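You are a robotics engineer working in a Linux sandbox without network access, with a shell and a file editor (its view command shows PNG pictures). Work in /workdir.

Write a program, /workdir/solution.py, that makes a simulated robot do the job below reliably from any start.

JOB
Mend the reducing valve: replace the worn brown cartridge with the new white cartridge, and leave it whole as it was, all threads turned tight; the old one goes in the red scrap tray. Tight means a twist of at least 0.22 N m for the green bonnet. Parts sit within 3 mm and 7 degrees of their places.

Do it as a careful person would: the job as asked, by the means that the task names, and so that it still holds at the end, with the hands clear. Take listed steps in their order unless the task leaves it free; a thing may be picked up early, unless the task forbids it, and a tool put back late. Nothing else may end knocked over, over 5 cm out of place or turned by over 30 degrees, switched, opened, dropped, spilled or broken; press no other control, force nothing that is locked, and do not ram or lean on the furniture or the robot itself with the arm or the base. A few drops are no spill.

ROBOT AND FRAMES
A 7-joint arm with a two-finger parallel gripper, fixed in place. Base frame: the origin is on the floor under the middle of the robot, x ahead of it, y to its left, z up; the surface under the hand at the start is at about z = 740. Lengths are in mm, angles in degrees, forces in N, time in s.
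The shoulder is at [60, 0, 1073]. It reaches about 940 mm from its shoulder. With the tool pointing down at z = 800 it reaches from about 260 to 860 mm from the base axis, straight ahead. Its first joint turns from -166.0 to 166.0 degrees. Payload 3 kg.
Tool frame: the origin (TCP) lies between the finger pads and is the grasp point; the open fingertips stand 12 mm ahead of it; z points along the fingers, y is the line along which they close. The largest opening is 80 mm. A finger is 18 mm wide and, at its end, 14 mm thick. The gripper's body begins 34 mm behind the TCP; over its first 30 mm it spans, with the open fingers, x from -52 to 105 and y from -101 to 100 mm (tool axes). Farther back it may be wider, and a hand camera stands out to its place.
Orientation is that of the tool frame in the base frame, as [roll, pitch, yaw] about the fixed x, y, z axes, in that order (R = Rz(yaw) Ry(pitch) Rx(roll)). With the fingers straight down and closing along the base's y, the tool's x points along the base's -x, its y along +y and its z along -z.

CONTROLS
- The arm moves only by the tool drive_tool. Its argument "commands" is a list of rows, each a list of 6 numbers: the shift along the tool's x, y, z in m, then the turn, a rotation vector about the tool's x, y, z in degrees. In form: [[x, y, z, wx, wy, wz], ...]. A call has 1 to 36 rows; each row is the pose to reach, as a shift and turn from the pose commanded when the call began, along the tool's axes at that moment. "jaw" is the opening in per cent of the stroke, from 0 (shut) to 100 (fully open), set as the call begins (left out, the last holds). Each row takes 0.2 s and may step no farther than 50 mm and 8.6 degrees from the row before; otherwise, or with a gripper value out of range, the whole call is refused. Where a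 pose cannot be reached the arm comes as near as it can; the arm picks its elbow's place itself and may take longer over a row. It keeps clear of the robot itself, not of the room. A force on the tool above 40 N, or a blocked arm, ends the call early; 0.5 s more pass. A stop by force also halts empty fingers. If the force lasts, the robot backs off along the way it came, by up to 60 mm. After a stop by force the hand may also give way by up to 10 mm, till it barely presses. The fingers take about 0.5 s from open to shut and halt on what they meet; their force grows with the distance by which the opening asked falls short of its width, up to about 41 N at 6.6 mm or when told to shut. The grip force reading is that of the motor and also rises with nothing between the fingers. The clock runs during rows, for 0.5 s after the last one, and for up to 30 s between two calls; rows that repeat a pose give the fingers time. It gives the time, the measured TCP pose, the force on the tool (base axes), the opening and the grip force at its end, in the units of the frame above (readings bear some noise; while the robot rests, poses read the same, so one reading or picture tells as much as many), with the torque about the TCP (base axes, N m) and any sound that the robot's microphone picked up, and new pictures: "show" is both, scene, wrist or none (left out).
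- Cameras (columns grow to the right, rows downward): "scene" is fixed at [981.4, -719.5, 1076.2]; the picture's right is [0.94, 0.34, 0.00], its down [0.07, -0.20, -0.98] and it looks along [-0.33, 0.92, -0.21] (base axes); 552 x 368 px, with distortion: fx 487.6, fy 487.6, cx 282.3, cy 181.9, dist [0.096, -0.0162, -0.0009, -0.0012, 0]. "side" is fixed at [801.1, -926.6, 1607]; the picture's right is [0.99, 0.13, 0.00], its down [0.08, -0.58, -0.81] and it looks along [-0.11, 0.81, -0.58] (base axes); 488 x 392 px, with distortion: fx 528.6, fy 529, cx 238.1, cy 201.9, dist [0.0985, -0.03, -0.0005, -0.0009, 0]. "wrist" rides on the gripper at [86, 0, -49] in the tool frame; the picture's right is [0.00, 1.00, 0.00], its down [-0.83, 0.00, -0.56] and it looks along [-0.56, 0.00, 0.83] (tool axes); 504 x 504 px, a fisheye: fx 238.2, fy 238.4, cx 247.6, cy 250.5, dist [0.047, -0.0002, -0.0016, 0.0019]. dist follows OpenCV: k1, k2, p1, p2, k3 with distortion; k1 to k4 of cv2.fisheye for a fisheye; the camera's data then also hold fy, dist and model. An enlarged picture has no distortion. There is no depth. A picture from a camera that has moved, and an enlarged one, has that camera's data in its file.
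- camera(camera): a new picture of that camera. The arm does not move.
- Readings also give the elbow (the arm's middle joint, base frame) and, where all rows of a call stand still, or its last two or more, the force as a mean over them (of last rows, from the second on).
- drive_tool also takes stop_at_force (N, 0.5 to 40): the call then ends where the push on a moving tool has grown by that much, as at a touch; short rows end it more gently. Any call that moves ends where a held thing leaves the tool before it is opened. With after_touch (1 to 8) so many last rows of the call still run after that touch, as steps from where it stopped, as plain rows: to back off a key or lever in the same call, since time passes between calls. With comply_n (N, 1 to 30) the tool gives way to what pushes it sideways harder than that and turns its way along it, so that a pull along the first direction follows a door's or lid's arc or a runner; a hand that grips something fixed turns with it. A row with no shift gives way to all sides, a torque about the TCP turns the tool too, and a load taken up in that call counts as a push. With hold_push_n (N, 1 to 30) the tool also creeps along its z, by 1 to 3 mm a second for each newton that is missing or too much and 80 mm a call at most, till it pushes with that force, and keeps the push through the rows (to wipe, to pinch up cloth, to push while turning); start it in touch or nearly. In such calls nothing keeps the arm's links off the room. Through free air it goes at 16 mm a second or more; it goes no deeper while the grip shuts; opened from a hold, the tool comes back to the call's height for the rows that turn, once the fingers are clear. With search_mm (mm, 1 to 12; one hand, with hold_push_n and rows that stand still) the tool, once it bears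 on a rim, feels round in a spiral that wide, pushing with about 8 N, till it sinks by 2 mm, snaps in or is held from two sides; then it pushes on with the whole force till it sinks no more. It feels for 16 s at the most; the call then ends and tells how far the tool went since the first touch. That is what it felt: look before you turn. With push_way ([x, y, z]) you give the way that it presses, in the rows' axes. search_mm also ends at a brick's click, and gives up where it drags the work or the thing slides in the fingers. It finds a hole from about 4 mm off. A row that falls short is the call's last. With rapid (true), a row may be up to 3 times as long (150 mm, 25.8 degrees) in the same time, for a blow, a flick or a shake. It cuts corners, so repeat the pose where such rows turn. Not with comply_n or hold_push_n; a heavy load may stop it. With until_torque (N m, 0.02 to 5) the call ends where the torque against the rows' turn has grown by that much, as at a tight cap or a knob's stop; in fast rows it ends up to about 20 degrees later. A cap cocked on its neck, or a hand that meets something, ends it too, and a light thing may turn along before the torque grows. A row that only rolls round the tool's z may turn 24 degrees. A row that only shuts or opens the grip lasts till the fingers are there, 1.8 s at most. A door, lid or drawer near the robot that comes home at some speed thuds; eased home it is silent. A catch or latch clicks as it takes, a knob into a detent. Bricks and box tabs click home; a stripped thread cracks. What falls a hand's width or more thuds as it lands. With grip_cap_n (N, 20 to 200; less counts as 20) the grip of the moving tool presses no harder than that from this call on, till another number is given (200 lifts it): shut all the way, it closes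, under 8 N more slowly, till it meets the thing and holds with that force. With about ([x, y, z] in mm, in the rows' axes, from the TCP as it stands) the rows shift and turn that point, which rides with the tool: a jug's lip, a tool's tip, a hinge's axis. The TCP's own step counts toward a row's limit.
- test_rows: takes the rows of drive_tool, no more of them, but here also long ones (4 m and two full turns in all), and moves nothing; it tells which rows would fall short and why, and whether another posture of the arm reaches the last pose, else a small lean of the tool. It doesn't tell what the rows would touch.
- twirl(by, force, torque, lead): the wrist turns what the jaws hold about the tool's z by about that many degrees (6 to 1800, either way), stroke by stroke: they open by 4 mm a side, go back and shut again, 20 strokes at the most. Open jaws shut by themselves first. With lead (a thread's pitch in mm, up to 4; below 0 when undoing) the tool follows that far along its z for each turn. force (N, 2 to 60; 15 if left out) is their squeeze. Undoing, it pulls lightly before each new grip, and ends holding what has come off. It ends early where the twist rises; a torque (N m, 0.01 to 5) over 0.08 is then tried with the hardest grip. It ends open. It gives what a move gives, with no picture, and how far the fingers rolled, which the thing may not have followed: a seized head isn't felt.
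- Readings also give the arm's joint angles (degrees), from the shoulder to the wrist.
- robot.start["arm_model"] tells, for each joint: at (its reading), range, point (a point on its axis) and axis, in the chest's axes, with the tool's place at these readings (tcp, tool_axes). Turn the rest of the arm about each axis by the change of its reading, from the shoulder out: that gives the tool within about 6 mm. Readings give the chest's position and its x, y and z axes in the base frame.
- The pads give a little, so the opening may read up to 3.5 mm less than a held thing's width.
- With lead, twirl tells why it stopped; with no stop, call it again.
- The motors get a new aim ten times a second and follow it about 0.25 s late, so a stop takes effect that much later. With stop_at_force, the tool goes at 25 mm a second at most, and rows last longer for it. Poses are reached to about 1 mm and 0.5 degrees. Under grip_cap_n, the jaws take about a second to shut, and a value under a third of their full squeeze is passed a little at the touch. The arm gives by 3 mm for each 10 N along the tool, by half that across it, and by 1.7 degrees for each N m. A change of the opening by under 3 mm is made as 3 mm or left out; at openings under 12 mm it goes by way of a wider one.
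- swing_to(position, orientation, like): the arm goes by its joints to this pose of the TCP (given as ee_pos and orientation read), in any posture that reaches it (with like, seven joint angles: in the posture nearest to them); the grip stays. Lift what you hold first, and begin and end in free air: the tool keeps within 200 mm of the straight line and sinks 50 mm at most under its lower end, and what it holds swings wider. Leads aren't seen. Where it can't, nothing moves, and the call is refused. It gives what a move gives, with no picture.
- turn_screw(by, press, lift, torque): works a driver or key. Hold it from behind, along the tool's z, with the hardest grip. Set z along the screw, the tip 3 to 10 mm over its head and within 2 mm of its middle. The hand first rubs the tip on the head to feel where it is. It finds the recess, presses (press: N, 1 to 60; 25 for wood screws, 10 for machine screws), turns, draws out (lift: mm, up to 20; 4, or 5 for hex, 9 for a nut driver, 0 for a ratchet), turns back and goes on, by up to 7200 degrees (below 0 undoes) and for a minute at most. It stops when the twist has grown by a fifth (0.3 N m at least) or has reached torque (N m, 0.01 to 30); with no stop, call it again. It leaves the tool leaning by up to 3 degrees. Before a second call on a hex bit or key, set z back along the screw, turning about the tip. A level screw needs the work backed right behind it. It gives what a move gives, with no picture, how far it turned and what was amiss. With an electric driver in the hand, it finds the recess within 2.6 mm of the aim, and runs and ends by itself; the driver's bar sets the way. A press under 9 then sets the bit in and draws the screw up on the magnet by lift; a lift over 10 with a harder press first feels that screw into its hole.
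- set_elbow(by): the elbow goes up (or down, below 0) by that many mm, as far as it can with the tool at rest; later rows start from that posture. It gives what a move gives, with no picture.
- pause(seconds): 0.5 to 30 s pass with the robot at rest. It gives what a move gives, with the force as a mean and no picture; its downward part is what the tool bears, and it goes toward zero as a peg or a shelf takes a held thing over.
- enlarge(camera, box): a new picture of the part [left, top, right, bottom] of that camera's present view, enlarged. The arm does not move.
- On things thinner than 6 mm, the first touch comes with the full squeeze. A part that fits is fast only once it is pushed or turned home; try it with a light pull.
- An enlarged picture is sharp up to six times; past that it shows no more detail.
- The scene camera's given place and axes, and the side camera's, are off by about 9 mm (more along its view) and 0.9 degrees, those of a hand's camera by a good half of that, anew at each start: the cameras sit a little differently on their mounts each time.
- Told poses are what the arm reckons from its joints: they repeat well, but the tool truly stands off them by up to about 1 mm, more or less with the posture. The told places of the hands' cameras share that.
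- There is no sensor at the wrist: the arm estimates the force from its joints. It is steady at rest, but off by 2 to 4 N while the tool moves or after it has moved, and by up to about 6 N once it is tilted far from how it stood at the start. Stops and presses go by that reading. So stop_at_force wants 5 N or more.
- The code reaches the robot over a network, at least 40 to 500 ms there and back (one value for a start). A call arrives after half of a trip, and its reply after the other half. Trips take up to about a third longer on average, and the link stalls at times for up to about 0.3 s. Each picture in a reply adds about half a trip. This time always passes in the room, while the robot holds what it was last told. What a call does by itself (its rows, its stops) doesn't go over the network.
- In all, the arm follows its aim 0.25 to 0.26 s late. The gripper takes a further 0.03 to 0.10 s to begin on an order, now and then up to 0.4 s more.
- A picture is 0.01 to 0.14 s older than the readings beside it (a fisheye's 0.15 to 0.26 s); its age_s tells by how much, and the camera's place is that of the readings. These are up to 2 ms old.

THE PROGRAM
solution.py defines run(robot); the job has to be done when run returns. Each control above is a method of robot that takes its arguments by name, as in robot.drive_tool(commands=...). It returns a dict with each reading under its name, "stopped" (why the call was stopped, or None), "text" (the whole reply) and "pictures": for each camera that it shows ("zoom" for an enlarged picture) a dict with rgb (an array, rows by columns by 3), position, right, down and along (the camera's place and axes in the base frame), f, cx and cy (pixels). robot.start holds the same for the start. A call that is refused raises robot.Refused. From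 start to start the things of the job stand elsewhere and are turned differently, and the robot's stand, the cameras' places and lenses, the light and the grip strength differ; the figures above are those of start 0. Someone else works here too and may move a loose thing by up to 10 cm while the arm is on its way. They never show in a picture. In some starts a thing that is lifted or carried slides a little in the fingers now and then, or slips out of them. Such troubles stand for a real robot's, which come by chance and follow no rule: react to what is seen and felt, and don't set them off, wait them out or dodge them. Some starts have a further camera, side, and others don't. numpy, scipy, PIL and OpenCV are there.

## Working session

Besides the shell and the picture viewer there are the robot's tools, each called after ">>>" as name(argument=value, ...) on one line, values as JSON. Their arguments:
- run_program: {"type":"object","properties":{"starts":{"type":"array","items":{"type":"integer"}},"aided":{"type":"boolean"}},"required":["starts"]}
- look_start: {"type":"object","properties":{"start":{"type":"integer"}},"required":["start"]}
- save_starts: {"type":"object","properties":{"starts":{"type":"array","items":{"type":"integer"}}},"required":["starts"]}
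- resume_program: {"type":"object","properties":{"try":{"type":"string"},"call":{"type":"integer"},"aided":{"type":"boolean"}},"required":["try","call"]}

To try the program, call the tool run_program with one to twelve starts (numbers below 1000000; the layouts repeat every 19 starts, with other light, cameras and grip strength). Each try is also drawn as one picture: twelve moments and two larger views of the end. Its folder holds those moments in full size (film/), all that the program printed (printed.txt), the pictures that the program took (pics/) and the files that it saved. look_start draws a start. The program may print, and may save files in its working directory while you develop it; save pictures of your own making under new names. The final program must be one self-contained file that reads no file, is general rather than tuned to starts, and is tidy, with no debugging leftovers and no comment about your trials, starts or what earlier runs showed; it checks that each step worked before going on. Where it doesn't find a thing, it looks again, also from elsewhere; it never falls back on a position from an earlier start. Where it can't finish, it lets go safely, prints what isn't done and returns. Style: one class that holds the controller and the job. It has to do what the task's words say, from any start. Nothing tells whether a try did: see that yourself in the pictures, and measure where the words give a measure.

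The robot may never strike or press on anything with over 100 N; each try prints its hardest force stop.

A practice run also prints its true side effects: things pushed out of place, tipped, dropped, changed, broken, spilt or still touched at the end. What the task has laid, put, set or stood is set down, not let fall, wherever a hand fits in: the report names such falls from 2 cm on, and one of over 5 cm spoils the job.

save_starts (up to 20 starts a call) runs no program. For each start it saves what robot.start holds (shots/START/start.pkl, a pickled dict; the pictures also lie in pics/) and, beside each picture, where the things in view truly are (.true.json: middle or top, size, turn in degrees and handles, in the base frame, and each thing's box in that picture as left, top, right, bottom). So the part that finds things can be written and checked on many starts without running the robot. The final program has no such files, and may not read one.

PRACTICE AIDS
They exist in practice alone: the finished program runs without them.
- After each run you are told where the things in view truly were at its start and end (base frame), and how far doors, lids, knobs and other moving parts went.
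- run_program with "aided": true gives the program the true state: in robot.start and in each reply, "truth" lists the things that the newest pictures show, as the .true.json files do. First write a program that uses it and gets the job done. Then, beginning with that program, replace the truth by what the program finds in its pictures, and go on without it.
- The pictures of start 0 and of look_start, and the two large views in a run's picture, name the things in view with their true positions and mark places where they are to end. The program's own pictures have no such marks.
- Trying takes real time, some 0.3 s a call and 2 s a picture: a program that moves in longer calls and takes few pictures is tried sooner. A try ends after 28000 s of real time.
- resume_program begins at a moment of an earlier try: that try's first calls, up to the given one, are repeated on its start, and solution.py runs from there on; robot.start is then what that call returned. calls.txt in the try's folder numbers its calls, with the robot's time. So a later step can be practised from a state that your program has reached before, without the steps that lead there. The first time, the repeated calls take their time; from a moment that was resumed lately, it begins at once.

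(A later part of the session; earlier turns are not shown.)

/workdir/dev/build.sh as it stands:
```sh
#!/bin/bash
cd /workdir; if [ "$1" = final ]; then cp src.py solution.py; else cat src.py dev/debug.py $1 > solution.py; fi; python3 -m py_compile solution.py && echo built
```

```bash
cd /workdir; sed -n 840,1260p src.py; dev/build.sh
```

```text
        self.map_valve(views)
        if self.apart(self.valve, before) > 0:
            self.measure_valve()
        return views

    def measure_valve(self, views=None):
        """Take the valve's axis from views all round; tell whether it was seen."""
        middle = self.point(self.valve, max(self.stack_top() - 40, 70))
        foot, score = self.locate(views or self.look_round(middle, 120, 85), self.valve_shape(), self.point(self.valve))
        seen = score > 0.4 and abs(foot[2] - self.floor) < 2.5
        self.valve = foot[:2] if seen else self.valve
        return seen

    def check_valve(self):
        """Make sure, from where the hand is, that the valve is where it was."""
        shape = self.valve_shape()
        view = self.zoom(self.point(self.valve, max(np.vstack(shape.profiles)[:, 1].max() - 35, 72)), 100)
        foot, score = self.locate([view], shape, self.point(self.valve))
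        if score < 0.25 or self.apart(foot, self.valve) > 2.5:
            before, pose = self.valve, (self.pos, self.yaw, self.lean)
            if not self.measure_valve():
                self.survey()
            if self.apart(self.valve, before) > 3:
                raise RuntimeError('the valve has been moved')
            self.travel(*pose)

    # ---- finding parts

    def sightings(self, views, part):
        """Points on the table or the valve that show the part's colour, the likeliest first."""
        levels = 0.6 * min(part.height, 2 * part.radius + 10) + np.array([0, 25, 55])
        charts = np.array([self.chart(views, part.colour, level, 7) for level in levels]) * self.table
        charts[1:] *= 0.8 * (self.apart(self.grid, self.valve) < 130)
        known = [(*other.foot[:2], other.radius) for other in self.placed()]
        if self.first_views is None:
            charts *= 0.1 + self.chart(views, 'dark', 22, 14)
            known = self.obstacles()[:, :3]
        else:
            usual = np.array([self.chart(self.first_views, part.colour, level, 7) for level in levels])
            charts = np.maximum(charts - 1.2 * usual, 0.1 * charts)
        taken = np.zeros_like(self.table)
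        for post in np.array(known):
            taken |= self.apart(self.grid, post) < post[2] + 8
        charts[:, taken] *= 0.1
        points = []
        while len(points) < 4 and charts.max() > 0.02:
            level = charts.max(axis=(1, 2)).argmax()
            points.append(self.point(self.peak(charts[level])[0], levels[level]))
            charts[:, self.apart(self.grid, points[-1]) < 20 + part.size / 2] = 0
        return points

    def examine(self, part, middle):
        """(score, foot, axis) of the part, from a close look at a point; standing where it should counts extra."""
        views = self.look_round(middle, part.size + 55, max(part.size / 2 + 40, 60))
        score, foot, axis = self.any_pose(views, part, middle)
        if abs(foot[2] - self.floor) < 2.5 and self.slope(axis) < 5:
            return score + 0.1, self.point(foot), UP
        if self.apart(middle, self.valve) < 5 and part.name not in ('new', 'worn', 'bonnet'):
            self.measure_valve(views)
        return score + 0.1 * self.on_seat(part, foot, axis), foot, axis

    def find(self, part, views=None):
        """Search for a part: where it should be, then wherever its colour shows and on top of the valve."""
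        best = (0, None, UP) if part.hint is None else self.examine(part, part.hint)
        self.shaken |= best[0] < SURE
        for lookout, enough in zip(LOOKOUTS, (SURE, SURE - 0.04, SURE - 0.08)):
            points = self.sightings(views or self.survey(lookout), part) if best[0] < SURE else []
            for point in [*points[:2], self.point(self.valve, part.seat + part.height / 2), *points[2:]]:
                if best[0] < SURE:
                    best = max(best, self.examine(part, point), key=lambda pose: pose[0])
            if best[0] >= enough:
                part.foot, part.axis, part.hint = *best[1:], None
                return
            views = part.hint = None
        raise LookupError(f'the {part.label} was not found')

    def confirm(self, part, yaw, lean=0.0):
        """Correct a loose part's place by a look from right above; it counts as lost if it is not there."""
        for _ in range(3):
            middle = part.foot + part.axis * part.height / 2
            self.hover(middle + (part.size / 2 + 35) * UP, yaw, lean, min(part.width + PLAY + 10, 80))
            foot, score = self.locate([self.zoom(middle, part.size + 40)], part, part.foot, part.axis)
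            if score < 0.27:
                part.foot, part.hint = None, middle
                raise RuntimeError(f'the {part.label} is not at its place')
            moved, part.foot = self.apart(foot, part.foot), foot
            if moved < 4:
                return

    def on_seat(self, part, foot, axis):
        over = foot[2] - self.floor - part.seat
        return (self.apart(foot + axis * part.height / 2, self.valve) < 2.8 and self.slope(axis) < 5
                and -2.5 < over < (2.5 if part.fit == 'loose' else part.entry))

    def astray(self, part):
        """Whether a loose part is anywhere but in its place: the tray for the worn one, else upright on the board."""
        middle = part.foot + part.axis * part.height / 2
        if part.name == 'worn':
            return self.apart(middle, self.tray) > 45 or part.foot[2] + self.underside(part, part.axis) > self.floor + 9
        return self.slope(part.axis) > 5 or part.foot[2] > self.floor + 2.5 or self.apart(middle, self.valve) < 70

    # ---- handling parts

    def take(self, part, grasp):
        """Sink over a part whose pose is known, feeling for what may be in the way, and grip it."""
        foot, axis, pos, yaw, lean = part.foot, part.axis, part.foot + grasp.offset, grasp.yaw, grasp.lean
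        self.hover(pos, yaw, lean, grasp.opening)
        self.line_up(self.pos, yaw, lean)
        above, part.foot, part.hint = self.pos[2], None, foot + axis * part.height / 2
        blocked = self.lower(pos[2], slow=4 if grasp.rating > 4 and not lean else 200) and self.pos[2] > pos[2] + 3
        if blocked or not self.grip(part, grasp.width if grasp.square else None):
            self.jaws(grasp.opening)
            self.rise(above - self.pos[2], step=8)
            raise RuntimeError(f'the fingers missed the {part.label}')
        rot, part.hint, part.missed, self.snapped = self.tool_axes(yaw, lean), None, [], False
        tilt = self.nearest_turn(lean + grasp.square * self.heading((axis @ self.axes(yaw))[::-2]), 0)
        # Square jaws centre the part and turn its axis into their plane.
        foot, axis = np.array([foot - self.tcp, axis]) @ rot * [1, not grasp.square, 1]
        self.hold = Record(foot=foot, axis=axis / np.linalg.norm(axis), lean=tilt, origin=(pos, yaw, lean),
                           proper=grasp.proper and abs(tilt) < 5)

    def pick(self, part):
        """Take a loose part up, from wherever it lies; a taller one that is in the way is taken first."""
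        posts = self.obstacles(skip=part)
        grasp = self.best_grasp(part, posts)
        if part.name in EITHER_WAY_UP and self.slope(part.axis) > 60:
            flipped = Record(**{**vars(part), 'foot': part.foot + part.height * part.axis, 'axis': -part.axis})
            other = self.best_grasp(flipped, posts)
            if other.rating > grasp.rating:
                grasp, part.foot, part.axis = other, flipped.foot, flipped.axis
        for other in self.placed() if grasp.rating < -10 else ():
            if (other.height > part.size and other.name != 'worn' and self.apart(other.foot, part.foot) < BERTH
                    and self.best_grasp(part, posts[self.apart(posts, other.foot) > 1]).rating > grasp.rating + 10):
                self.crowded = part
                return self.pick(other)
        if grasp.rating == -np.inf:
            raise LookupError(f'the {part.label} lies out of reach')
        part.missed.append(np.array([grasp.yaw, grasp.lean]))
        on_valve = self.apart(part.foot, self.valve) < 25 and part.foot[2] > self.floor + 50
        if not on_valve:
            self.confirm(part, grasp.yaw, grasp.lean)
        screwed = (part.fit == 'thread' and self.on_seat(part, part.foot, part.axis)
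                   and part.foot[2] < self.floor + part.seat + THREAD - 1.5)
        self.take(part, grasp)
        if screwed:
            self.unscrew()
        self.rise(22, step=2 if on_valve else 8)
        if on_valve:
            self.rise(self.carry_pose(self.point(self.valve, self.stack_top() + 16), self.yaw, self.lean)[0][2]
                      - self.pos[2], step=8)

    def pull_off(self, part):
        """Take the topmost part off the valve."""
        self.hover(self.point(self.valve, self.stack_top() + 42), self.azimuth(self.valve) + 45, 0, part.width + PLAY)
        self.check_valve()
        self.stack.pop()
        part.foot, part.axis = self.point(self.valve, part.seat), UP
        self.pick(part)

    def set_down(self, ground, yaw, lean):
        """Lower the held part onto that point until it touches, and let go."""
        part, (pos, *_) = self.held, self.carry_pose(ground, yaw, lean)
        self.hover(pos + 35 * UP, yaw, lean)
        if not self.lower(pos[2] - 18, slow=28) or self.pos[2] > pos[2] + 12:
            self.rise(50)
            raise RuntimeError(f'the {part.label} found no level ground')
        self.release()
        self.rise(ground[2] + part.size + 25 - self.pos[2], step=12)
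        if self.slope(self.tool_axes(yaw, lean) @ self.hold.axis) > 4:
            part.hint = ground + min(part.height, 2 * part.radius) / 2 * UP
        else:
            part.foot, part.axis = ground, UP
            self.confirm(part, yaw, lean)

    def standing_lean(self, ground):
        """The lean that brings the held part nearest to upright with the hand clear of the ground."""
        for lean in np.linspace(np.clip(self.hold.lean, -65, 45), 0, 30):
            pos = self.carry_pose(ground, 0, lean)[0]
            pos[2] = max(pos[2], ground[2] + FINGERTIP + 2)
            if self.clearance(pos, 0, lean, self.opening, np.zeros((0, 4))) > 10:
                break
        slope = self.hold.lean - lean
        topples = 25 < abs(slope) < 90 and self.held.height > 2.5 * self.held.radius
        return self.hold.lean - 90 * np.sign(slope) if topples else lean

    def room_at(self, ground, lean, posts):
        """(room, yaw) of the best way to set the held part down on that point."""
        def room(yaw, lean, loaded=False):
            reached = self.reachable(pos, yaw, lean)
            return self.clearance(pos, yaw, lean, self.opening + PLAY, posts, loaded) if reached else -np.inf

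        best, slope = (-np.inf, 0), self.hold.lean - lean
        for yaw in self.azimuth(ground) + np.array(sorted(range(-90, 181, 15), key=lambda turn: abs(turn - 45))):
            pos = self.carry_pose(ground, yaw, lean)[0]
            pos[2] = max(pos[2], ground[2] + FINGERTIP + 5)
            gap = room(yaw, lean, loaded=True)
            if gap > best[0] and abs(slope) > 25:   # left lying, it has to be taken again from the side of its top
                same, opposite = (min(LEANS), max(LEANS))[::1 if slope > 0 else -1]
                gap = min(gap, max(3, room(yaw, same), room(yaw - 180, opposite), room(yaw + 180, opposite)))
            best = (gap, yaw) if gap > best[0] else best
            if best[0] >= 16:
                break
        return best

    def park(self):
        """Stand the held part on a bare spot near the valve, where it is in the way of no other."""
        part, new, posts = self.held, self.parts['new'], self.obstacles()
        lean = self.standing_lean(self.point(self.valve))
        spread = part.radius if self.hold.proper else part.size / 2 + 15
        places, room = self.grid[::5, ::5].reshape(-1, 2), self.room[::5, ::5].ravel()
        usable = (np.abs(self.apart(places, SHOULDER) - 560) < REACH - 570) & (room > part.radius + 8)
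        if self.crowded and self.crowded.foot is not None:
            usable &= self.apart(places, self.crowded.foot) > BERTH
        places, room = places[usable], room[usable]
        apart = (self.apart(places[:, None], posts) - posts[:, 2]).min(1) - spread
        cost = self.apart(places, self.valve) - 2 * np.minimum(room - spread, 45) - 2 * np.minimum(apart, 45)
        best = (2, None, None)
        for place in [places[index] for index in np.argsort(cost) if apart[index] > 10]:
            room, yaw = self.room_at(self.point(place), lean, posts)
            if room > best[0] and new.foot is not None:
                around = np.vstack([self.obstacles(skip=new), [*place, part.radius, self.floor + part.height]])
                ratings = [self.best_grasp(new, some).rating for some in (around, around[:-1])]
                room -= 3 * (ratings[1] - ratings[0])
            best = (room, place, yaw) if room > best[0] else best
            if best[0] >= 16:
                break
        if best[1] is None:
            raise RuntimeError(f'there is no room to set the {part.label} down')
        room, self.room = self.room, self.room * (self.apart(self.grid, best[1]) > 40)  # shunned if it fails
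        self.set_down(self.point(best[1]), best[2], lean)
        self.room, self.shaken, self.crowded = room, True, None

    def scrap(self):
        """Put the held part into the tray, with a look at where that is before and after."""
        self.look_at_tray()
        posts, ground = self.obstacles(), self.point(self.tray, 4)
        lean = self.standing_lean(self.point(self.tray, -26))
        self.set_down(ground, self.room_at(ground, lean, posts[self.apart(posts, ground) > 1])[1], lean)
        self.look_at_tray()

    def stroke(self, turn, step=20.0, **options):
        """Turn the held bonnet, following its thread; a positive turn undoes it."""
        shares = np.arange(1, np.ceil(abs(turn) / step) + 1) / np.ceil(abs(turn) / step)
        return self.drive([(self.pos + share * turn / 360 * PITCH * UP, self.yaw + share * turn, 0.0)
                           for share in [*shares, 1]], **options)

    def regrip(self, yaw):
        """Take the bonnet on its thread again at another yaw; gives the place that it draws the hand to."""
        bonnet, height = self.held, self.pos[2]
        self.release()
        self.follow([[*self.valve, height, turn, 0] for turn in (self.yaw, yaw)])
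        if not self.grip(bonnet, bonnet.width):
            bonnet.hint = self.point(self.valve, bonnet.seat + bonnet.height / 2)
            self.jaws(bonnet.width + PLAY)
            raise RuntimeError('the fingers missed the bonnet on its thread')
        return self.tcp[:2]

    def recentre(self, gripped):
        """Half a turn carries the hand round the thread's axis, which thus lies midway."""
        self.valve = self.valve + 0.5 * ((gripped + self.tcp[:2]) / 2 - self.valve)

    def unscrew(self):
        """Turn the bonnet until it lifts off."""
        for done in range(210, int(THREAD / PITCH + 2) * 360, 210):
            gripped, ease = self.regrip(self.azimuth(self.valve) - 60), 30 * (done == 210)
            if ease and not self.stroke(ease, step=3) or not self.stroke(210 - ease):
                break
            height = self.pos[2]
            if done < THREAD / PITCH * 360:
                self.recentre(gripped)
            elif self.lower(height + 10, force=8, slow=0):
                self.go([*self.pos[:2], height])
            else:
                return
        self.let_go()
        raise RuntimeError('the bonnet does not come off its thread')

    def screw_home(self, left):
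        """Turn the bonnet down, by about that many degrees; tell whether the twist showed it to be tight."""
        idle = [0.0]
        for _ in range(10):
            first = self.azimuth(self.valve) + 150
            gripped, fast = self.regrip(first), np.clip(left - 80, 0, 210)
            free = not fast or self.stroke(-fast, until_torque=TWIST + 0.1)
            idle += [self.reading['moment'][2]] * free
            free = free and (fast == 210 or self.stroke(fast - 210, step=3, until_torque=TWIST - 0.06))
            left -= first - self.yaw
            if free:
                self.recentre(gripped)
                continue
            for _ in range(12):
                self.stroke(-1.5)
                if self.reading['moment'][2] - np.median(idle) > TWIST:
                    return True
        return False

    def seat(self, part):
        """Lower the held part onto the valve and let go once it is guided; after a miss, try a little aside."""
        yaw, over = self.azimuth(self.valve) + 45, self.stack_top()
        self.travel(*self.carry_pose(self.point(self.valve, over + 16), yaw))
        self.check_valve()
        aim = self.valve + self.spring_offset * (part.name == 'cup')
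        for aside in ((0, 0), (1.5, 0), (-1.5, 0), (0, 1.5), (0, -1.5)):
            self.look_at_hold()
            self.line_up(*self.carry_pose(self.point(aim + self.axes(yaw)[:2, :2] @ aside, over + 5), yaw))
            home = self.carry_pose(self.point(aim, part.seat), yaw)[0][2]
            # The thread draws the bonnet in hard, so that is let go just over it.
            depth, force = {'loose': (5, 7), 'thread': (-2 * THREAD, 7)}.get(part.fit, (12, 25))
            self.lower(home - depth, force, slow=100)
            if self.pos[2] < home + part.entry:
                self.release()
                part.hint = self.point(aim, part.seat + part.height / 2 + THREAD * (part.fit == 'thread'))
                return
            self.rise(self.carry_pose(self.point(aim, over + 16), yaw)[0][2] - self.pos[2], step=4)
        self.park()
        raise RuntimeError(f'the {part.label} did not go onto the valve')

    def press(self, part):
        """Push a part home with the fingertips; tell whether it is down."""
        home = self.point(self.valve, part.seat + part.height + FINGERTIP)
        self.hover(home + (part.entry + 15) * UP, self.azimuth(self.valve) + 45, opening=0)
        for force in (28, 34, 39):
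            self.lower(home[2] - 16, force, slow=part.foot[2] - self.floor - part.seat + 20, step=1.2)
            over = self.tcp[2] - home[2]
            self.rise(10)
            if abs(over) < 1.2 and (self.snapped or part.fit != 'snap'):
                break
        return abs(over) < 2

    def secure(self, part):
        """Make fast a part that sits on its seat, and count it as fitted."""
        middle, over = self.point(self.valve, part.seat + part.height / 2), part.foot[2] - self.floor - part.seat
        self.spring_offset = part.foot[:2] + part.axis[:2] * part.height - self.valve
        done = part.fit in ('loose', 'thread') or self.press(part)
        if part.fit == 'thread':
            part.foot, part.axis = self.point(self.valve, part.seat + over), UP
            self.take(part, self.best_grasp(part, self.obstacles(skip=part)))
            done = self.screw_home(THREAD / PITCH * 360 * (over > THREAD - 2))
            self.release()
            score, foot, _ = self.examine(part, middle)
            done = done and score > 0.35 and foot[2] < self.floor + part.seat + 2.5
        part.foot, part.hint = None, None if done else middle
        if not done:
            raise RuntimeError(f'the {part.label} is not home')
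        self.stack.append(part)
        self.shaken = False

    # ---- the job

    def step(self):
        """Do what the state of things asks for next; tell whether there was anything left to do."""
        worn, top = self.parts['worn'], self.stack[-1] if self.stack else None
        missing = [self.parts[name] for name in ['new'] + ABOVE_CARTRIDGE][len(self.stack):]
        due = missing[0] if missing and worn not in self.stack else None
        loose = [part for part in self.parts.values() if part not in self.stack and part is not self.held]
        lost = [part for part in loose if part.foot is None]
        astray = [part for part in self.placed() if self.astray(part)]
        unsure = self.shaken and top and top.name in WOBBLY  # it has to be seen again before it is covered
        if self.held is worn:
            self.scrap()
        elif self.held:
            self.seat(due) if self.held is due and self.hold.proper and not lost and not unsure else self.park()
        elif lost:
            self.find(lost[0])
        elif due and self.on_seat(due, due.foot, due.axis) and not (unsure and due.fit == 'thread'):
            self.secure(due)
        elif astray:
            self.shaken = True
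            self.pick(max(astray, key=lambda part: part.foot[2]))
        elif worn in self.stack:
            self.pull_off(top)
        elif unsure:
            self.stack.pop().hint = self.point(self.valve, top.seat + top.height / 2)
        elif due:
            self.pick(due)
        else:
            return False
        return True

    def work(self):
        """Take the valve apart and put it together again, one step after the other and over setbacks."""
        setbacks = 0
        for _ in range(150):
            try:
                if not self.step():
                    return
            except (RuntimeError, self.robot.Refused) as setback:
                print(f'Setback: {setback}.')
                self.shaken, setbacks = True, setbacks + 1
                if setbacks > 14:
                    raise
        raise RuntimeError('the job makes no headway')

    def withdraw(self):
        """Put what is still held back where it came from, and lift the hand clear."""
        try:
            if self.held:
                self.hover(*self.hold.origin)
                self.let_go()
            self.rise(self.floor + 280 - self.pos[2])
        except (RuntimeError, self.robot.Refused) as failure:
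            print(f'The hand could not be lifted clear: {failure}.')

    def run(self):
        try:
            self.explore()
            self.work()
            print('Done: the new cartridge is in, the valve is whole and tight, and the worn one is in the tray.')
        except Exception as failure:
            left = [part.label for part in self.parts.values() if (part in self.stack) == (part.name == 'worn')]
            print(f'Not done, as {failure}. Not yet in place: {", ".join(left)}.')
        self.withdraw()


def run(robot):
    ValveRepair(robot).run()
built
```

>>> run_program(starts=[74,75,76,77,78,79,80,81,82,83,84,85], aided=true)

```text
start 74: the program ran to its end; ended at 2348 s after 1075 calls; force stops 0; side effects: none; picture: runs/036_start74/film.png
truly, at the start (base frame, mm): reducing valve body middle [682.0, 154.0, 788.0], turned -36.0 degrees; white cartridge middle [830.0, 205.0, 775.0], turned 154.0 degrees; yellow scale ring middle [682.0, 154.0, 898.0], turned -36.0 degrees; green bonnet middle [682.0, 154.0, 864.0], turned -36.0 degrees; red setting knob middle [682.0, 154.0, 913.0], turned -36.0 degrees; red scrap tray top [532.0, 389.0, 753.0], turned -41.0 degrees
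truly, at the end (base frame, mm): reducing valve body middle [682.0, 154.0, 788.0], turned -36.0 degrees; white cartridge middle [683.0, 154.0, 829.0], turned 123.0 degrees; blue slip ring middle [682.0, 155.0, 835.0], turned -36.0 degrees; steel spring middle [749.0, 336.0, 767.0], turned 109.0 degrees; brass spring cup middle [525.0, 250.0, 759.0], turned -141.0 degrees; yellow scale ring middle [676.0, 325.0, 753.0], turned -7.0 degrees; green bonnet middle [824.0, 12.0, 798.0], turned -123.0 degrees; red setting knob middle [737.0, 276.0, 759.0], turned 2.0 degrees; worn brown cartridge middle [533.0, 391.0, 779.0], turned -10.0 degrees; red scrap tray top [532.0, 389.0, 753.0], turned -41.0 degrees; leaflet middle [752.0, 533.0, 882.0], turned -41.0 degrees; grey kitting board middle [797.0, 282.0, 744.0], turned -41.0 degrees; red scrap tray middle [532.0, 389.0, 764.0], turned -41.0 degrees
Not done, as the job makes no headway. Not yet in place: spring, spring cup, bonnet, scale ring, setting knob.

start 75: the program ran to its end; ended at 781 s after 355 calls; force stops 0; side effects: none; picture: runs/036_start75/film.png
truly, at the start (base frame, mm): reducing valve body middle [658.0, 261.0, 788.0], turned -47.0 degrees; white cartridge middle [730.0, 55.0, 775.0], turned -173.0 degrees; yellow scale ring middle [658.0, 261.0, 898.0], turned -47.0 degrees; green bonnet middle [658.0, 261.0, 864.0], turned -47.0 degrees; red setting knob middle [658.0, 261.0, 913.0], turned -47.0 degrees; red scrap tray top [446.0, 481.0, 753.0], turned -49.0 degrees; red scrap tray middle [446.0, 481.0, 764.0], turned -49.0 degrees; grey kitting board middle [694.0, 338.0, 744.0], turned -49.0 degrees
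truly, at the end (base frame, mm): reducing valve body middle [658.0, 262.0, 788.0], turned -47.0 degrees; white cartridge middle [658.0, 262.0, 829.0], turned -155.0 degrees; yellow scale ring middle [658.0, 262.0, 898.0], turned -47.0 degrees; green bonnet middle [658.0, 262.0, 864.0], turned -116.0 degrees; red setting knob middle [658.0, 262.0, 913.0], turned -47.0 degrees; worn brown cartridge middle [445.0, 483.0, 779.0], turned -20.0 degrees; red scrap tray top [446.0, 481.0, 753.0], turned -49.0 degrees; grey kitting board middle [694.0, 338.0, 744.0], turned -49.0 degrees; leaflet middle [684.0, 593.0, 882.0], turned -49.0 degrees; red scrap tray middle [446.0, 481.0, 764.0], turned -49.0 degrees
Done: the new cartridge is in, the valve is whole and tight, and the worn one is in the tray.

start 76: the program ran to its end; ended at 789 s after 380 calls; force stops 0; side effects: none; picture: runs/036_start76/film.png
truly, at the start (base frame, mm): reducing valve body middle [762.0, 156.0, 788.0], turned -39.0 degrees; white cartridge middle [910.0, -138.0, 775.0], turned -7.0 degrees; yellow scale ring middle [762.0, 156.0, 898.0], turned -39.0 degrees; green bonnet middle [762.0, 156.0, 864.0], turned -39.0 degrees; red setting knob middle [762.0, 156.0, 913.0], turned -39.0 degrees; red scrap tray top [547.0, 301.0, 753.0], turned -45.0 degrees
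truly, at the end (base frame, mm): reducing valve body middle [762.0, 156.0, 788.0], turned -39.0 degrees; white cartridge middle [763.0, 156.0, 829.0], turned 59.0 degrees; yellow scale ring middle [762.0, 156.0, 898.0], turned -9.0 degrees; green bonnet middle [762.0, 156.0, 864.0], turned -102.0 degrees; red setting knob middle [762.0, 156.0, 913.0], turned -53.0 degrees; worn brown cartridge middle [550.0, 303.0, 779.0], turned -20.0 degrees; red scrap tray top [548.0, 301.0, 753.0], turned -45.0 degrees; grey kitting board middle [806.0, 178.0, 744.0], turned -45.0 degrees; leaflet middle [776.0, 432.0, 882.0], turned -45.0 degrees; red scrap tray middle [548.0, 301.0, 764.0], turned -45.0 degrees
Done: the new cartridge is in, the valve is whole and tight, and the worn one is in the tray.

start 77: the program ran to its end; ended at 784 s after 352 calls; force stops 0; side effects: none; picture: runs/036_start77/film.png
truly, at the start (base frame, mm): reducing valve body middle [755.0, 218.0, 788.0], turned -78.0 degrees; white cartridge middle [812.0, 2.0, 775.0], turned -155.0 degrees; yellow scale ring middle [755.0, 218.0, 898.0], turned -78.0 degrees; green bonnet middle [755.0, 218.0, 864.0], turned -78.0 degrees; red setting knob middle [755.0, 218.0, 913.0], turned -78.0 degrees; red scrap tray top [553.0, 427.0, 753.0], turned -45.0 degrees
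truly, at the end (base frame, mm): reducing valve body middle [755.0, 218.0, 788.0], turned -78.0 degrees; white cartridge middle [755.0, 218.0, 829.0], turned -138.0 degrees; yellow scale ring middle [755.0, 217.0, 898.0], turned 178.0 degrees; green bonnet middle [755.0, 218.0, 864.0], turned -136.0 degrees; red setting knob middle [755.0, 218.0, 913.0], turned -78.0 degrees; worn brown cartridge middle [553.0, 431.0, 779.0], turned -52.0 degrees; red scrap tray top [553.0, 427.0, 753.0], turned -45.0 degrees; grey kitting board middle [811.0, 302.0, 744.0], turned -45.0 degrees; leaflet middle [782.0, 556.0, 882.0], turned -45.0 degrees; red scrap tray middle [553.0, 427.0, 764.0], turned -45.0 degrees
Done: the new cartridge is in, the valve is whole and tight, and the worn one is in the tray.

start 78: the program ran to its end; ended at 732 s after 369 calls; force stops 0; side effects: none; picture: runs/036_start78/film.png
truly, at the start (base frame, mm): reducing valve body middle [657.0, 166.0, 788.0], turned -63.0 degrees; white cartridge middle [900.0, -25.0, 775.0], turned -78.0 degrees; yellow scale ring middle [657.0, 166.0, 898.0], turned -63.0 degrees; green bonnet middle [657.0, 166.0, 864.0], turned -63.0 degrees; red setting knob middle [657.0, 166.0, 913.0], turned -63.0 degrees; red scrap tray top [505.0, 376.0, 753.0], turned -47.0 degrees
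truly, at the end (base frame, mm): reducing valve body middle [657.0, 166.0, 788.0], turned -63.0 degrees; white cartridge middle [658.0, 166.0, 829.0], turned -45.0 degrees; yellow scale ring middle [658.0, 166.0, 898.0], turned -63.0 degrees; green bonnet middle [657.0, 166.0, 864.0], turned -133.0 degrees; red setting knob middle [657.0, 166.0, 913.0], turned -63.0 degrees; worn brown cartridge middle [507.0, 378.0, 779.0], turned -38.0 degrees; red scrap tray top [505.0, 376.0, 753.0], turned -47.0 degrees; grey kitting board middle [759.0, 245.0, 744.0], turned -47.0 degrees; red scrap tray middle [505.0, 376.0, 764.0], turned -47.0 degrees; leaflet middle [737.0, 499.0, 882.0], turned -47.0 degrees
Done: the new cartridge is in, the valve is whole and tight, and the worn one is in the tray.

start 79: the program ran to its end; ended at 718 s after 352 calls; force stops 0; side effects: none; picture: runs/036_start79/film.png
truly, at the start (base frame, mm): reducing valve body middle [585.0, 192.0, 788.0], turned -32.0 degrees; white cartridge middle [730.0, -27.0, 775.0], turned -2.0 degrees; yellow scale ring middle [585.0, 192.0, 898.0], turned -32.0 degrees; green bonnet middle [585.0, 192.0, 864.0], turned -32.0 degrees; red setting knob middle [585.0, 192.0, 913.0], turned -32.0 degrees; red scrap tray top [440.0, 388.0, 753.0], turned -47.0 degrees
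truly, at the end (base frame, mm): reducing valve body middle [585.0, 192.0, 788.0], turned -32.0 degrees; white cartridge middle [585.0, 192.0, 829.0], turned 20.0 degrees; yellow scale ring middle [585.0, 191.0, 898.0], turned -18.0 degrees; green bonnet middle [585.0, 192.0, 864.0], turned -103.0 degrees; red setting knob middle [585.0, 192.0, 913.0], turned -34.0 degrees; worn brown cartridge middle [440.0, 390.0, 779.0], turned -7.0 degrees; red scrap tray top [440.0, 388.0, 753.0], turned -47.0 degrees; grey kitting board middle [694.0, 255.0, 744.0], turned -47.0 degrees; red scrap tray middle [440.0, 388.0, 764.0], turned -47.0 degrees; leaflet middle [673.0, 510.0, 882.0], turned -47.0 degrees
Done: the new cartridge is in, the valve is whole and tight, and the worn one is in the tray.

start 80: the program ran to its end; ended at 772 s after 396 calls; force stops 0; side effects: none; picture: runs/036_start80/film.png
truly, at the start (base frame, mm): reducing valve body middle [526.0, 252.0, 788.0], turned -57.0 degrees; white cartridge middle [733.0, 40.0, 775.0], turned 176.0 degrees; yellow scale ring middle [526.0, 252.0, 898.0], turned -57.0 degrees; green bonnet middle [526.0, 252.0, 864.0], turned -57.0 degrees; red setting knob middle [526.0, 252.0, 913.0], turned -57.0 degrees; red scrap tray top [390.0, 468.0, 753.0], turned -46.0 degrees
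truly, at the end (base frame, mm): reducing valve body middle [526.0, 252.0, 788.0], turned -57.0 degrees; white cartridge middle [527.0, 252.0, 829.0], turned -159.0 degrees; yellow scale ring middle [525.0, 252.0, 898.0], turned -59.0 degrees; green bonnet middle [526.0, 252.0, 864.0], turned -123.0 degrees; red setting knob middle [526.0, 252.0, 913.0], turned 83.0 degrees; worn brown cartridge middle [390.0, 472.0, 779.0], turned -31.0 degrees; red scrap tray top [390.0, 468.0, 753.0], turned -46.0 degrees; grey kitting board middle [646.0, 340.0, 744.0], turned -46.0 degrees; red scrap tray middle [390.0, 468.0, 764.0], turned -46.0 degrees; leaflet middle [621.0, 594.0, 882.0], turned -46.0 degrees
Setback: the setting knob slipped.
Setback: the spring cup slipped.
Setback: the setting knob slipped.
Done: the new cartridge is in, the valve is whole and tight, and the worn one is in the tray.

start 81: the program ran to its end; ended at 819 s after 375 calls; force stops 0; side effects: none; picture: runs/036_start81/film.png
truly, at the start (base frame, mm): reducing valve body middle [734.0, 242.0, 788.0], turned -52.0 degrees; white cartridge middle [915.0, 83.0, 775.0], turned -20.0 degrees; yellow scale ring middle [734.0, 242.0, 898.0], turned -52.0 degrees; green bonnet middle [734.0, 242.0, 864.0], turned -52.0 degrees; red setting knob middle [734.0, 242.0, 913.0], turned -52.0 degrees; red scrap tray top [585.0, 426.0, 753.0], turned -46.0 degrees
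truly, at the end (base frame, mm): reducing valve body middle [734.0, 242.0, 788.0], turned -52.0 degrees; white cartridge middle [735.0, 242.0, 829.0], turned 23.0 degrees; yellow scale ring middle [734.0, 242.0, 898.0], turned -37.0 degrees; green bonnet middle [734.0, 242.0, 864.0], turned -123.0 degrees; red setting knob middle [734.0, 242.0, 913.0], turned -157.0 degrees; worn brown cartridge middle [586.0, 427.0, 779.0], turned -32.0 degrees; red scrap tray top [585.0, 426.0, 753.0], turned -46.0 degrees; grey kitting board middle [840.0, 295.0, 744.0], turned -46.0 degrees; red scrap tray middle [585.0, 426.0, 764.0], turned -46.0 degrees; leaflet middle [817.0, 550.0, 882.0], turned -46.0 degrees
Done: the new cartridge is in, the valve is whole and tight, and the worn one is in the tray.

start 82: the program ran to its end; ended at 1057 s after 514 calls; force stops 0; side effects: none; picture: runs/036_start82/film.png
truly, at the start (base frame, mm): reducing valve body middle [644.0, 431.0, 788.0], turned -31.0 degrees; white cartridge middle [742.0, 253.0, 775.0], turned 8.0 degrees; yellow scale ring middle [644.0, 431.0, 898.0], turned -31.0 degrees; green bonnet middle [644.0, 431.0, 864.0], turned -31.0 degrees; red setting knob middle [644.0, 431.0, 913.0], turned -31.0 degrees; red scrap tray top [447.0, 537.0, 753.0], turned -42.0 degrees
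truly, at the end (base frame, mm): reducing valve body middle [644.0, 432.0, 788.0], turned -31.0 degrees; white cartridge middle [645.0, 432.0, 829.0], turned 21.0 degrees; yellow scale ring middle [645.0, 432.0, 898.0], turned -1.0 degrees; green bonnet middle [644.0, 432.0, 864.0], turned -95.0 degrees; red setting knob middle [644.0, 432.0, 913.0], turned -46.0 degrees; worn brown cartridge middle [448.0, 538.0, 779.0], turned -13.0 degrees; red scrap tray top [447.0, 537.0, 753.0], turned -42.0 degrees; grey kitting board middle [710.0, 425.0, 744.0], turned -42.0 degrees; leaflet middle [670.0, 677.0, 882.0], turned -42.0 degrees; red scrap tray middle [447.0, 537.0, 764.0], turned -42.0 degrees
Setback: the new cartridge is not home.
Setback: the new cartridge is not home.
Setback: the spring cup did not go onto the valve.
Done: the new cartridge is in, the valve is whole and tight, and the worn one is in the tray.

start 83: the program ran to its end; ended at 756 s after 369 calls; force stops 0; side effects: none; picture: runs/036_start83/film.png
truly, at the start (base frame, mm): reducing valve body middle [712.0, 197.0, 788.0], turned -43.0 degrees; white cartridge middle [857.0, 54.0, 775.0], turned 141.0 degrees; yellow scale ring middle [712.0, 197.0, 898.0], turned -43.0 degrees; green bonnet middle [712.0, 197.0, 864.0], turned -43.0 degrees; red setting knob middle [712.0, 197.0, 913.0], turned -43.0 degrees; red scrap tray top [549.0, 344.0, 753.0], turned -42.0 degrees
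truly, at the end (base frame, mm): reducing valve body middle [712.0, 197.0, 788.0], turned -43.0 degrees; white cartridge middle [712.0, 198.0, 829.0], turned 138.0 degrees; yellow scale ring middle [712.0, 198.0, 898.0], turned -13.0 degrees; green bonnet middle [712.0, 197.0, 864.0], turned -114.0 degrees; red setting knob middle [712.0, 197.0, 913.0], turned -43.0 degrees; worn brown cartridge middle [548.0, 347.0, 779.0], turned -25.0 degrees; red scrap tray top [549.0, 344.0, 753.0], turned -42.0 degrees; grey kitting board middle [813.0, 234.0, 744.0], turned -42.0 degrees; leaflet middle [770.0, 486.0, 882.0], turned -42.0 degrees; red scrap tray middle [549.0, 344.0, 764.0], turned -42.0 degrees
Done: the new cartridge is in, the valve is whole and tight, and the worn one is in the tray.

start 84: the program ran to its end; ended at 915 s after 458 calls; force stops 0; side effects: none; picture: runs/036_start84/film.png
truly, at the start (base frame, mm): reducing valve body middle [644.0, 222.0, 788.0], turned -52.0 degrees; white cartridge middle [741.0, 330.0, 775.0], turned -82.0 degrees; yellow scale ring middle [644.0, 222.0, 898.0], turned -52.0 degrees; green bonnet middle [644.0, 222.0, 864.0], turned -52.0 degrees; red setting knob middle [644.0, 222.0, 913.0], turned -52.0 degrees; red scrap tray top [514.0, 448.0, 753.0], turned -47.0 degrees; red scrap tray middle [514.0, 448.0, 764.0], turned -47.0 degrees
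truly, at the end (base frame, mm): reducing valve body middle [644.0, 222.0, 788.0], turned -52.0 degrees; white cartridge middle [645.0, 222.0, 829.0], turned -96.0 degrees; yellow scale ring middle [645.0, 222.0, 898.0], turned -89.0 degrees; green bonnet middle [644.0, 222.0, 864.0], turned -127.0 degrees; red setting knob middle [644.0, 222.0, 913.0], turned -52.0 degrees; worn brown cartridge middle [512.0, 450.0, 779.0], turned -28.0 degrees; red scrap tray top [514.0, 448.0, 753.0], turned -47.0 degrees; grey kitting board middle [767.0, 315.0, 744.0], turned -47.0 degrees; red scrap tray middle [514.0, 448.0, 764.0], turned -47.0 degrees; leaflet middle [747.0, 570.0, 882.0], turned -47.0 degrees
Setback: the scale ring is not at its place.
Done: the new cartridge is in, the valve is whole and tight, and the worn one is in the tray.

start 85: the program ran to its end; ended at 756 s after 373 calls; force stops 0; side effects: none; picture: runs/036_start85/film.png
truly, at the start (base frame, mm): reducing valve body middle [565.0, 172.0, 788.0], turned -43.0 degrees; white cartridge middle [779.0, 56.0, 775.0], turned -141.0 degrees; yellow scale ring middle [565.0, 172.0, 898.0], turned -43.0 degrees; green bonnet middle [565.0, 172.0, 864.0], turned -43.0 degrees; red setting knob middle [565.0, 172.0, 913.0], turned -43.0 degrees; red scrap tray top [435.0, 411.0, 753.0], turned -48.0 degrees; red scrap tray middle [435.0, 411.0, 764.0], turned -48.0 degrees
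truly, at the end (base frame, mm): reducing valve body middle [565.0, 173.0, 788.0], turned -43.0 degrees; white cartridge middle [566.0, 173.0, 829.0], turned -127.0 degrees; yellow scale ring middle [565.0, 172.0, 898.0], turned -28.0 degrees; green bonnet middle [565.0, 173.0, 864.0], turned -107.0 degrees; red setting knob middle [565.0, 173.0, 913.0], turned -117.0 degrees; worn brown cartridge middle [435.0, 412.0, 779.0], turned -13.0 degrees; red scrap tray top [435.0, 412.0, 753.0], turned -48.0 degrees; grey kitting board middle [687.0, 275.0, 744.0], turned -48.0 degrees; red scrap tray middle [435.0, 412.0, 764.0], turned -48.0 degrees; leaflet middle [670.0, 530.0, 882.0], turned -48.0 degrees
Done: the new cartridge is in, the valve is whole and tight, and the worn one is in the tray.
```

```bash
cd /workdir; cat dev/lg.sh; grep -n -E "PICK|SEAT|SECURE|PARK|FIND|!!|pose " runs/036_start74/log.txt | cut -c1-200 | sed -n 1,110p
```

```text
#!/bin/bash
# compact log: dev/lg.sh RUN [from-call] [to-call] [width]
awk -v a=${2:-0} -v b=${3:-99999} '($1+0)>=a && ($1+0)<=b' /workdir/runs/$1/log.txt | grep -v '^ *File\|^ *[~^]\+\|^    [a-z]' | sed -E "s/ q \[.*//; s/\{'stop_at_force': ([0-9.]+)\}/touch\1/; s/in row ([0-9]+): the force on the tool changed.*; t?/r\1/; s/ +/ /g; s/\[\]//" | cut -c1-${4:-190}
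4: 18   39 FIND new
7: 24   55  pose new at [822.5 207.5 780.4] -> [829.1 205.3 749.3] slope 0 head 144 score 0.74 true [830. 205. 749.] tilt 0 ERR [-0.9  0.3  0.2] cpu 0.5
10: 26   62 PICK knob
15: 32   74 PARK
21: 40   92 PICK scale
25: 46  104 PARK
31: 54  121 PICK bonnet
50: 90  208 PARK
56: 98  226 PICK cup
60:104  238 PARK
66:112  258 PICK spring
70:119  272 PARK
76:127  292 PICK slip
80:134  306 PARK
86:142  324 PICK worn
94:161  361 PICK new
99:169  378 PARK
103:175  391 PICK new
108:183  405 SEAT new
111:190  421 FIND new
113:196  432  pose new at [681.5 154.  829.2] -> [681.5 154.1 803.8] slope 2 head 57 score 0.69 true [682. 154. 803.] tilt 2 ERR [-0.1  0.7  0.5] cpu 0.4
114:196  432 SECURE new
117:199  443 PICK slip
122:207  458 SEAT slip
126:213  471 FIND slip
128:219  482  pose slip at [681.5 154.  835.2] -> [681.5 155.2 830.6] slope 1 head 54 score 0.65 true [682. 155. 830.] tilt 1 ERR [-0.4  0.3  0.2] cpu 0.2
131:219  482 SECURE slip
132:219  482 PICK spring
137:227  503 PARK
141:233  518 PICK spring
146:241  539 PARK
150:247  552 PICK spring
155:255  569 PARK
159:261  582 PICK spring
164:268  598 PARK
168:274  610 PICK spring
173:282  628 PARK
177:288  640 PICK spring
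182:295  656 PARK
186:301  668 PICK spring
191:309  686 PARK
195:315  698 PICK spring
200:322  715 PARK
204:328  727 PICK spring
209:335  744 PARK
213:341  756 PICK spring
218:349  774 PARK
222:355  786 PICK spring
227:363  804 PARK
231:369  816 PICK spring
236:376  832 PARK
240:382  844 PICK spring
245:390  862 PARK
249:396  875 PICK spring
254:404  893 PARK
258:410  905 PICK spring
263:417  922 PARK
267:423  934 PICK spring
272:431  952 PARK
276:437  964 PICK spring
281:444  980 PARK
285:450  993 PICK spring
290:457 1010 PARK
294:463 1022 PICK spring
299:471 1039 PARK
303:477 1051 PICK spring
308:484 1067 PARK
312:490 1079 PICK spring
317:497 1096 PARK
321:503 1108 PICK spring
326:510 1124 PARK
330:516 1136 PICK spring
335:524 1154 PARK
339:530 1166 PICK spring
344:537 1182 PARK
348:543 1194 PICK spring
353:550 1210 PARK
357:556 1222 PICK spring
362:563 1239 PARK
366:569 1252 PICK spring
371:577 1269 PARK
375:583 1281 PICK spring
380:590 1298 PARK
384:596 1310 PICK spring
389:603 1326 PARK
393:609 1338 PICK spring
398:617 1356 PARK
402:623 1368 PICK spring
407:631 1386 PARK
411:637 1398 PICK spring
416:645 1416 PARK
420:651 1428 PICK spring
425:658 1444 PARK
429:664 1457 PICK spring
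434:672 1474 PARK
438:678 1486 PICK spring
443:686 1505 PARK
447:692 1517 PICK spring
452:700 1535 PARK
456:706 1547 PICK spring
461:714 1565 PARK
465:720 1578 PICK spring
470:728 1595 PARK
474:734 1607 PICK spring
479:741 1624 PARK
483:747 1636 PICK spring
488:754 1652 PARK
492:760 1664 PICK spring
497:768 1683 PARK
501:774 1695 PICK spring
```

```bash
cd /workdir; grep -n -E "PICK|SEAT|SECURE|PARK|FIND|!!|pose |PRESS" runs/036_start82/log.txt | cut -c1-200 | sed -n 28,110p
```

```text
120:204  434 FIND new
122:210  444  pose new at [643.8 431.4 829.4] -> [643.9 430.1 805.5] slope 4 head 38 score 0.62 true [645. 432. 803.] tilt 4 ERR [ 0.2 -0.9  1.7] cpu 0.4
123:210  444 SECURE new
124:210  444 PRESS new
128:217  467 PICK slip
133:225  481 SEAT slip
137:232  495 FIND slip
139:238  505  pose slip at [643.8 431.4 835.4] -> [644.7 431.6 832.1] slope 3 head 31 score 0.62 true [645. 433. 829.] tilt 4 ERR [-0.1 -1.3  1.7] cpu 0.3
142:238  505 SECURE slip
143:238  505 PICK spring
148:246  521 SEAT spring
152:253  533 FIND spring
154:259  543  pose spring at [643.8 431.4 852.9] -> [645.8 432.  836.8] slope 3 head 37 score 0.76 true [646. 433. 835.] tilt 4 ERR [ 0.4 -0.5  1.3] cpu 0.6
157:259  543 SECURE spring
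158:259  543 PICK cup
163:267  559 SEAT cup
169:278  577 FIND cup
171:284  586  pose cup at [647.  432.9 875.5] -> [647.6 434.2 866.7] slope 4 head 40 score 0.79 true [648. 435. 865.] tilt 4 ERR [ 0.1 -0.4  0.7] cpu 0.4
174:284  586 PICK cup
178:291  605 PARK
182:297  617 FIND spring
184:303  629  pose spring at [644.9 431.6 852.9] -> [645.9 432.6 836.5] slope 3 head 39 score 0.75 true [647. 434. 835.] tilt 4 ERR [-0.3 -0.8  0.8] cpu 0.6
187:303  629 SECURE spring
188:303  629 PICK cup
193:311  645 SEAT cup
205:336  684 PARK
209:342  696 !! in seat RuntimeError the spring cup did not go onto the valve
210:342  696 FIND spring
212:348  708  pose spring at [644.9 431.8 852.9] -> [644.7 432.3 836.9] slope 4 head 40 score 0.76 true [646. 434. 835.] tilt 4 ERR [-0.4 -1.   1.1] cpu 0.5
215:348  708 SECURE spring
216:348  708 PICK cup
221:355  723 SEAT cup
225:362  734 FIND cup
227:368  744  pose cup at [646.5 433.8 875.5] -> [646.7 433.3 866.8] slope 4 head 43 score 0.76 true [647. 434. 865.] tilt 4 ERR [ 0.1 -0.2  0.7] cpu 0.4
230:368  744 PICK cup
234:375  762 PARK
238:381  774 FIND spring
240:387  786  pose spring at [645.  431.9 852.9] -> [645.2 432.2 837.4] slope 3 head 51 score 0.74 true [646. 434. 835.] tilt 4 ERR [-0.2 -1.   1.7] cpu 0.5
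243:387  786 SECURE spring
244:387  786 PICK cup
249:394  801 SEAT cup
253:400  810 FIND cup
255:406  820  pose cup at [646.5 433.8 875.5] -> [646.7 433.6 867.2] slope 4 head 40 score 0.77 true [647. 435. 865.] tilt 4 ERR [ 0.2 -1.   1.2] cpu 0.4
258:406  820 SECURE cup
259:406  820 PICK bonnet
264:413  835 SEAT bonnet
267:421  852 FIND bonnet
269:427  862  pose bonnet at [645.3 432.  872.4] -> [644.4 431.  824.4] slope 0 head -78 score 0.62 true [644. 432. 823.] tilt 0 ERR [ 0.4 -1.1  1.4] cpu 0.5
270:427  862 SECURE bonnet
295:461  945    drive {'until_torque': 0.3} 36 [644.4, 431.9, 890.0] [180.0, -0.1, -157.7] F [1.1, 1.9, 0.3] M [-0.06, 0.23, -0.07] gap 43.6 23.7 in row 23: the torque grew by the amount asked; the co
299:469  956  pose bonnet at [645.3 432.  864.4] -> [644.3 430.6 816.4] slope 0 head 112 score 0.51 true [644. 432. 815.] tilt 0 ERR [ 0.3 -1.2  1.3] cpu 9.7
300:469  956 PICK scale
305:477  981 SEAT scale
309:483  992 FIND scale
311:489 1002  pose scale at [644.4 431.7 897.9] -> [644.8 431.5 894.1] slope 1 head -125 score 0.66 true [645. 432. 893.] tilt 0 ERR [-0.2 -0.6  0.8] cpu 0.3
314:489 1002 SECURE scale
315:489 1002 PICK knob
320:497 1019 SEAT knob
324:504 1033 FIND knob
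326:510 1043  pose knob at [644.4 430.9 913.4] -> [644.3 430.9 903.8] slope 0 head 58 score 0.71 true [644. 432. 903.] tilt 0 ERR [ 0.4 -1.   0.7] cpu 0.4
329:510 1043 SECURE knob
330:510 1043 PRESS knob
```

```bash
cd /workdir; dev/lg.sh 036_start74 112 130 230; echo ...; dev/lg.sh 036_start74 219 262 230
```

```text
112 258 locate body 1 [680.9 154. 749.2] shift [-0.5 0. 0. ] score 0.64 true [682. 154. 749.] tilt 0 ERR [-1.1 0. 0.2]
112 258 PICK spring
112 258 take spring [681.5 154. 864.2] rating 11.1 room 11.1 yaw 59 lean 0 w 23.4 open 43 sq 1 pr 1
117 267 grip spring True 24.4 32.2 F [0.9, -0.4, 1.3] off [ 0. -0. 0.1]
117 267 holds [ 0. 0. 29.1] [ 0. 0. -1.] lean 0 True
119 272 PARK
119 272 SET_DOWN [587.5 287.5 749.2] -46.4 0.0
121 282 drive touch7.0 22 [586.7, 288.1, 778.6] [-180.0, -0.2, 133.9] F [0.5, -0.2, 0.5] M [-0.09, 0.08, -0.01] gap 24.6 31.5 r13 
125 287 locate spring 1 [586.2 288.4 749.2] shift [-1.3 0.9 -0. ] score 0.77 true [587. 288. 749.] tilt 0 ERR [-0.8 0.4 0.2]
125 287 PULL_OFF slip
127 292 locate body 1 [681.1 154.1 749.2] shift [-0.3 0.1 0. ] score 0.73 true [682. 154. 749.] tilt 0 ERR [-0.9 0.1 0.2]
127 292 PICK slip
127 292 take slip [681.5 154. 843.7] rating 12.0 room 12.0 yaw 59 lean 0 w 43.8 open 64 sq 1 pr 1
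...
219 482 pose slip at [681.5 154. 835.2] -> [681.5 155.2 830.6] slope 1 head 54 score 0.65 true [682. 155. 830.] tilt 1 ERR [-0.4 0.3 0.2] cpu 0.2
219 482 MEASURE_VALVE
219 482 locate body 3 [681.9 154.7 749.7] shift [0.4 0.7 0.5] score 0.48 true [682. 154. 749.] tilt 0 ERR [-0.1 0.7 0.7]
219 482 SECURE slip
219 482 PICK spring
221 489 locate spring 1 [585.6 288.7 749.2] shift [-0.6 0.3 0. ] score 0.80 true [587. 288. 749.] tilt 0 ERR [-1.4 0.7 0.2]
221 489 take spring [585.6 288.7 781.2] rating 0.9 room 5.9 yaw 119 lean -35 w 23.4 open 33 sq 1 pr 1
226 501 grip spring True 23.7 31.9 F [0.9, -2.3, 0.3] off [0. 0.7 0.4]
226 501 holds [-18.1 0. 26.9] [ 0.6 0. -0.8] lean -35 False
227 503 PARK
227 503 SET_DOWN [750. 337.5 749.2] 206.1 -35.0
229 513 drive touch7.0 22 [750.1, 337.5, 781.7] [180.0, -35.1, 26.0] F [0.1, -2.8, 1.5] M [0.15, 0.17, 0.29] gap 23.7 31.7 r12 
233 518 locate spring 1 [750.1 337.8 749.2] shift [ 0.1 0.3 -0. ] score 0.81 true [752. 338. 749.] tilt 0 ERR [-1.9 -0.2 0.2]
233 518 PICK spring
235 524 locate spring 1 [751.3 340.3 749.2] shift [ 1.2 2.5 -0. ] score 0.72 true [752. 338. 749.] tilt 0 ERR [-0.7 2.3 0.2]
235 524 take spring [751.3 340.3 778.2] rating 8.8 room 12.0 yaw 71 lean 15 w 23.4 open 43 sq 1 pr 1
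240 537 grip spring True 24.2 32.2 F [0.8, 0.2, -0.4] off [-0. 0.2 0.5]
240 537 holds [ 7.8 -0. 28.5] [-0.3 0. -1. ] lean 15 False
241 539 PARK
241 539 SET_DOWN [750. 337.5 749.2] 56.1 15.0
243 546 drive touch7.0 22 [750.3, 337.8, 778.6] [179.9, 14.9, -124.0] F [-0.7, -1.7, 0.9] M [0.02, 0.01, 0.11] gap 24.2 31.6 r13 
247 552 locate spring 1 [749.1 337.8 749.2] shift [-0.9 0.3 0. ] score 0.72 true [750. 337. 749.] tilt 0 ERR [-0.9 0.8 0.2]
247 552 PICK spring
249 555 locate spring 1 [749. 338.1 749.2] shift [-0.1 0.3 -0. ] score 0.72 true [750. 337. 749.] tilt 0 ERR [-1. 1.1 0.2]
249 555 take spring [749. 338.1 778.2] rating 8.8 room 12.0 yaw 71 lean 15 w 23.4 open 43 sq 1 pr 1
254 567 grip spring True 24.8 31.9 F [1.0, 0.1, 1.2] off [ 0.3 -0.7 0.4]
254 567 holds [ 7.1 0. 28.5] [-0.3 0. -1. ] lean 15 False
255 569 PARK
255 569 SET_DOWN [750. 337.5 749.2] 56.1 15.0
257 576 drive touch7.0 22 [749.6, 336.5, 778.8] [179.9, 14.8, -123.9] F [0.6, -0.7, 1.0] M [0.0, -0.04, -0.09] gap 24.8 32.3 r12 
261 582 locate spring 1 [748.7 336.2 749.2] shift [-1.3 -1.3 -0. ] score 0.71 true [749. 336. 749.] tilt 0 ERR [-0.3 0.2 0.2]
261 582 PICK spring
```

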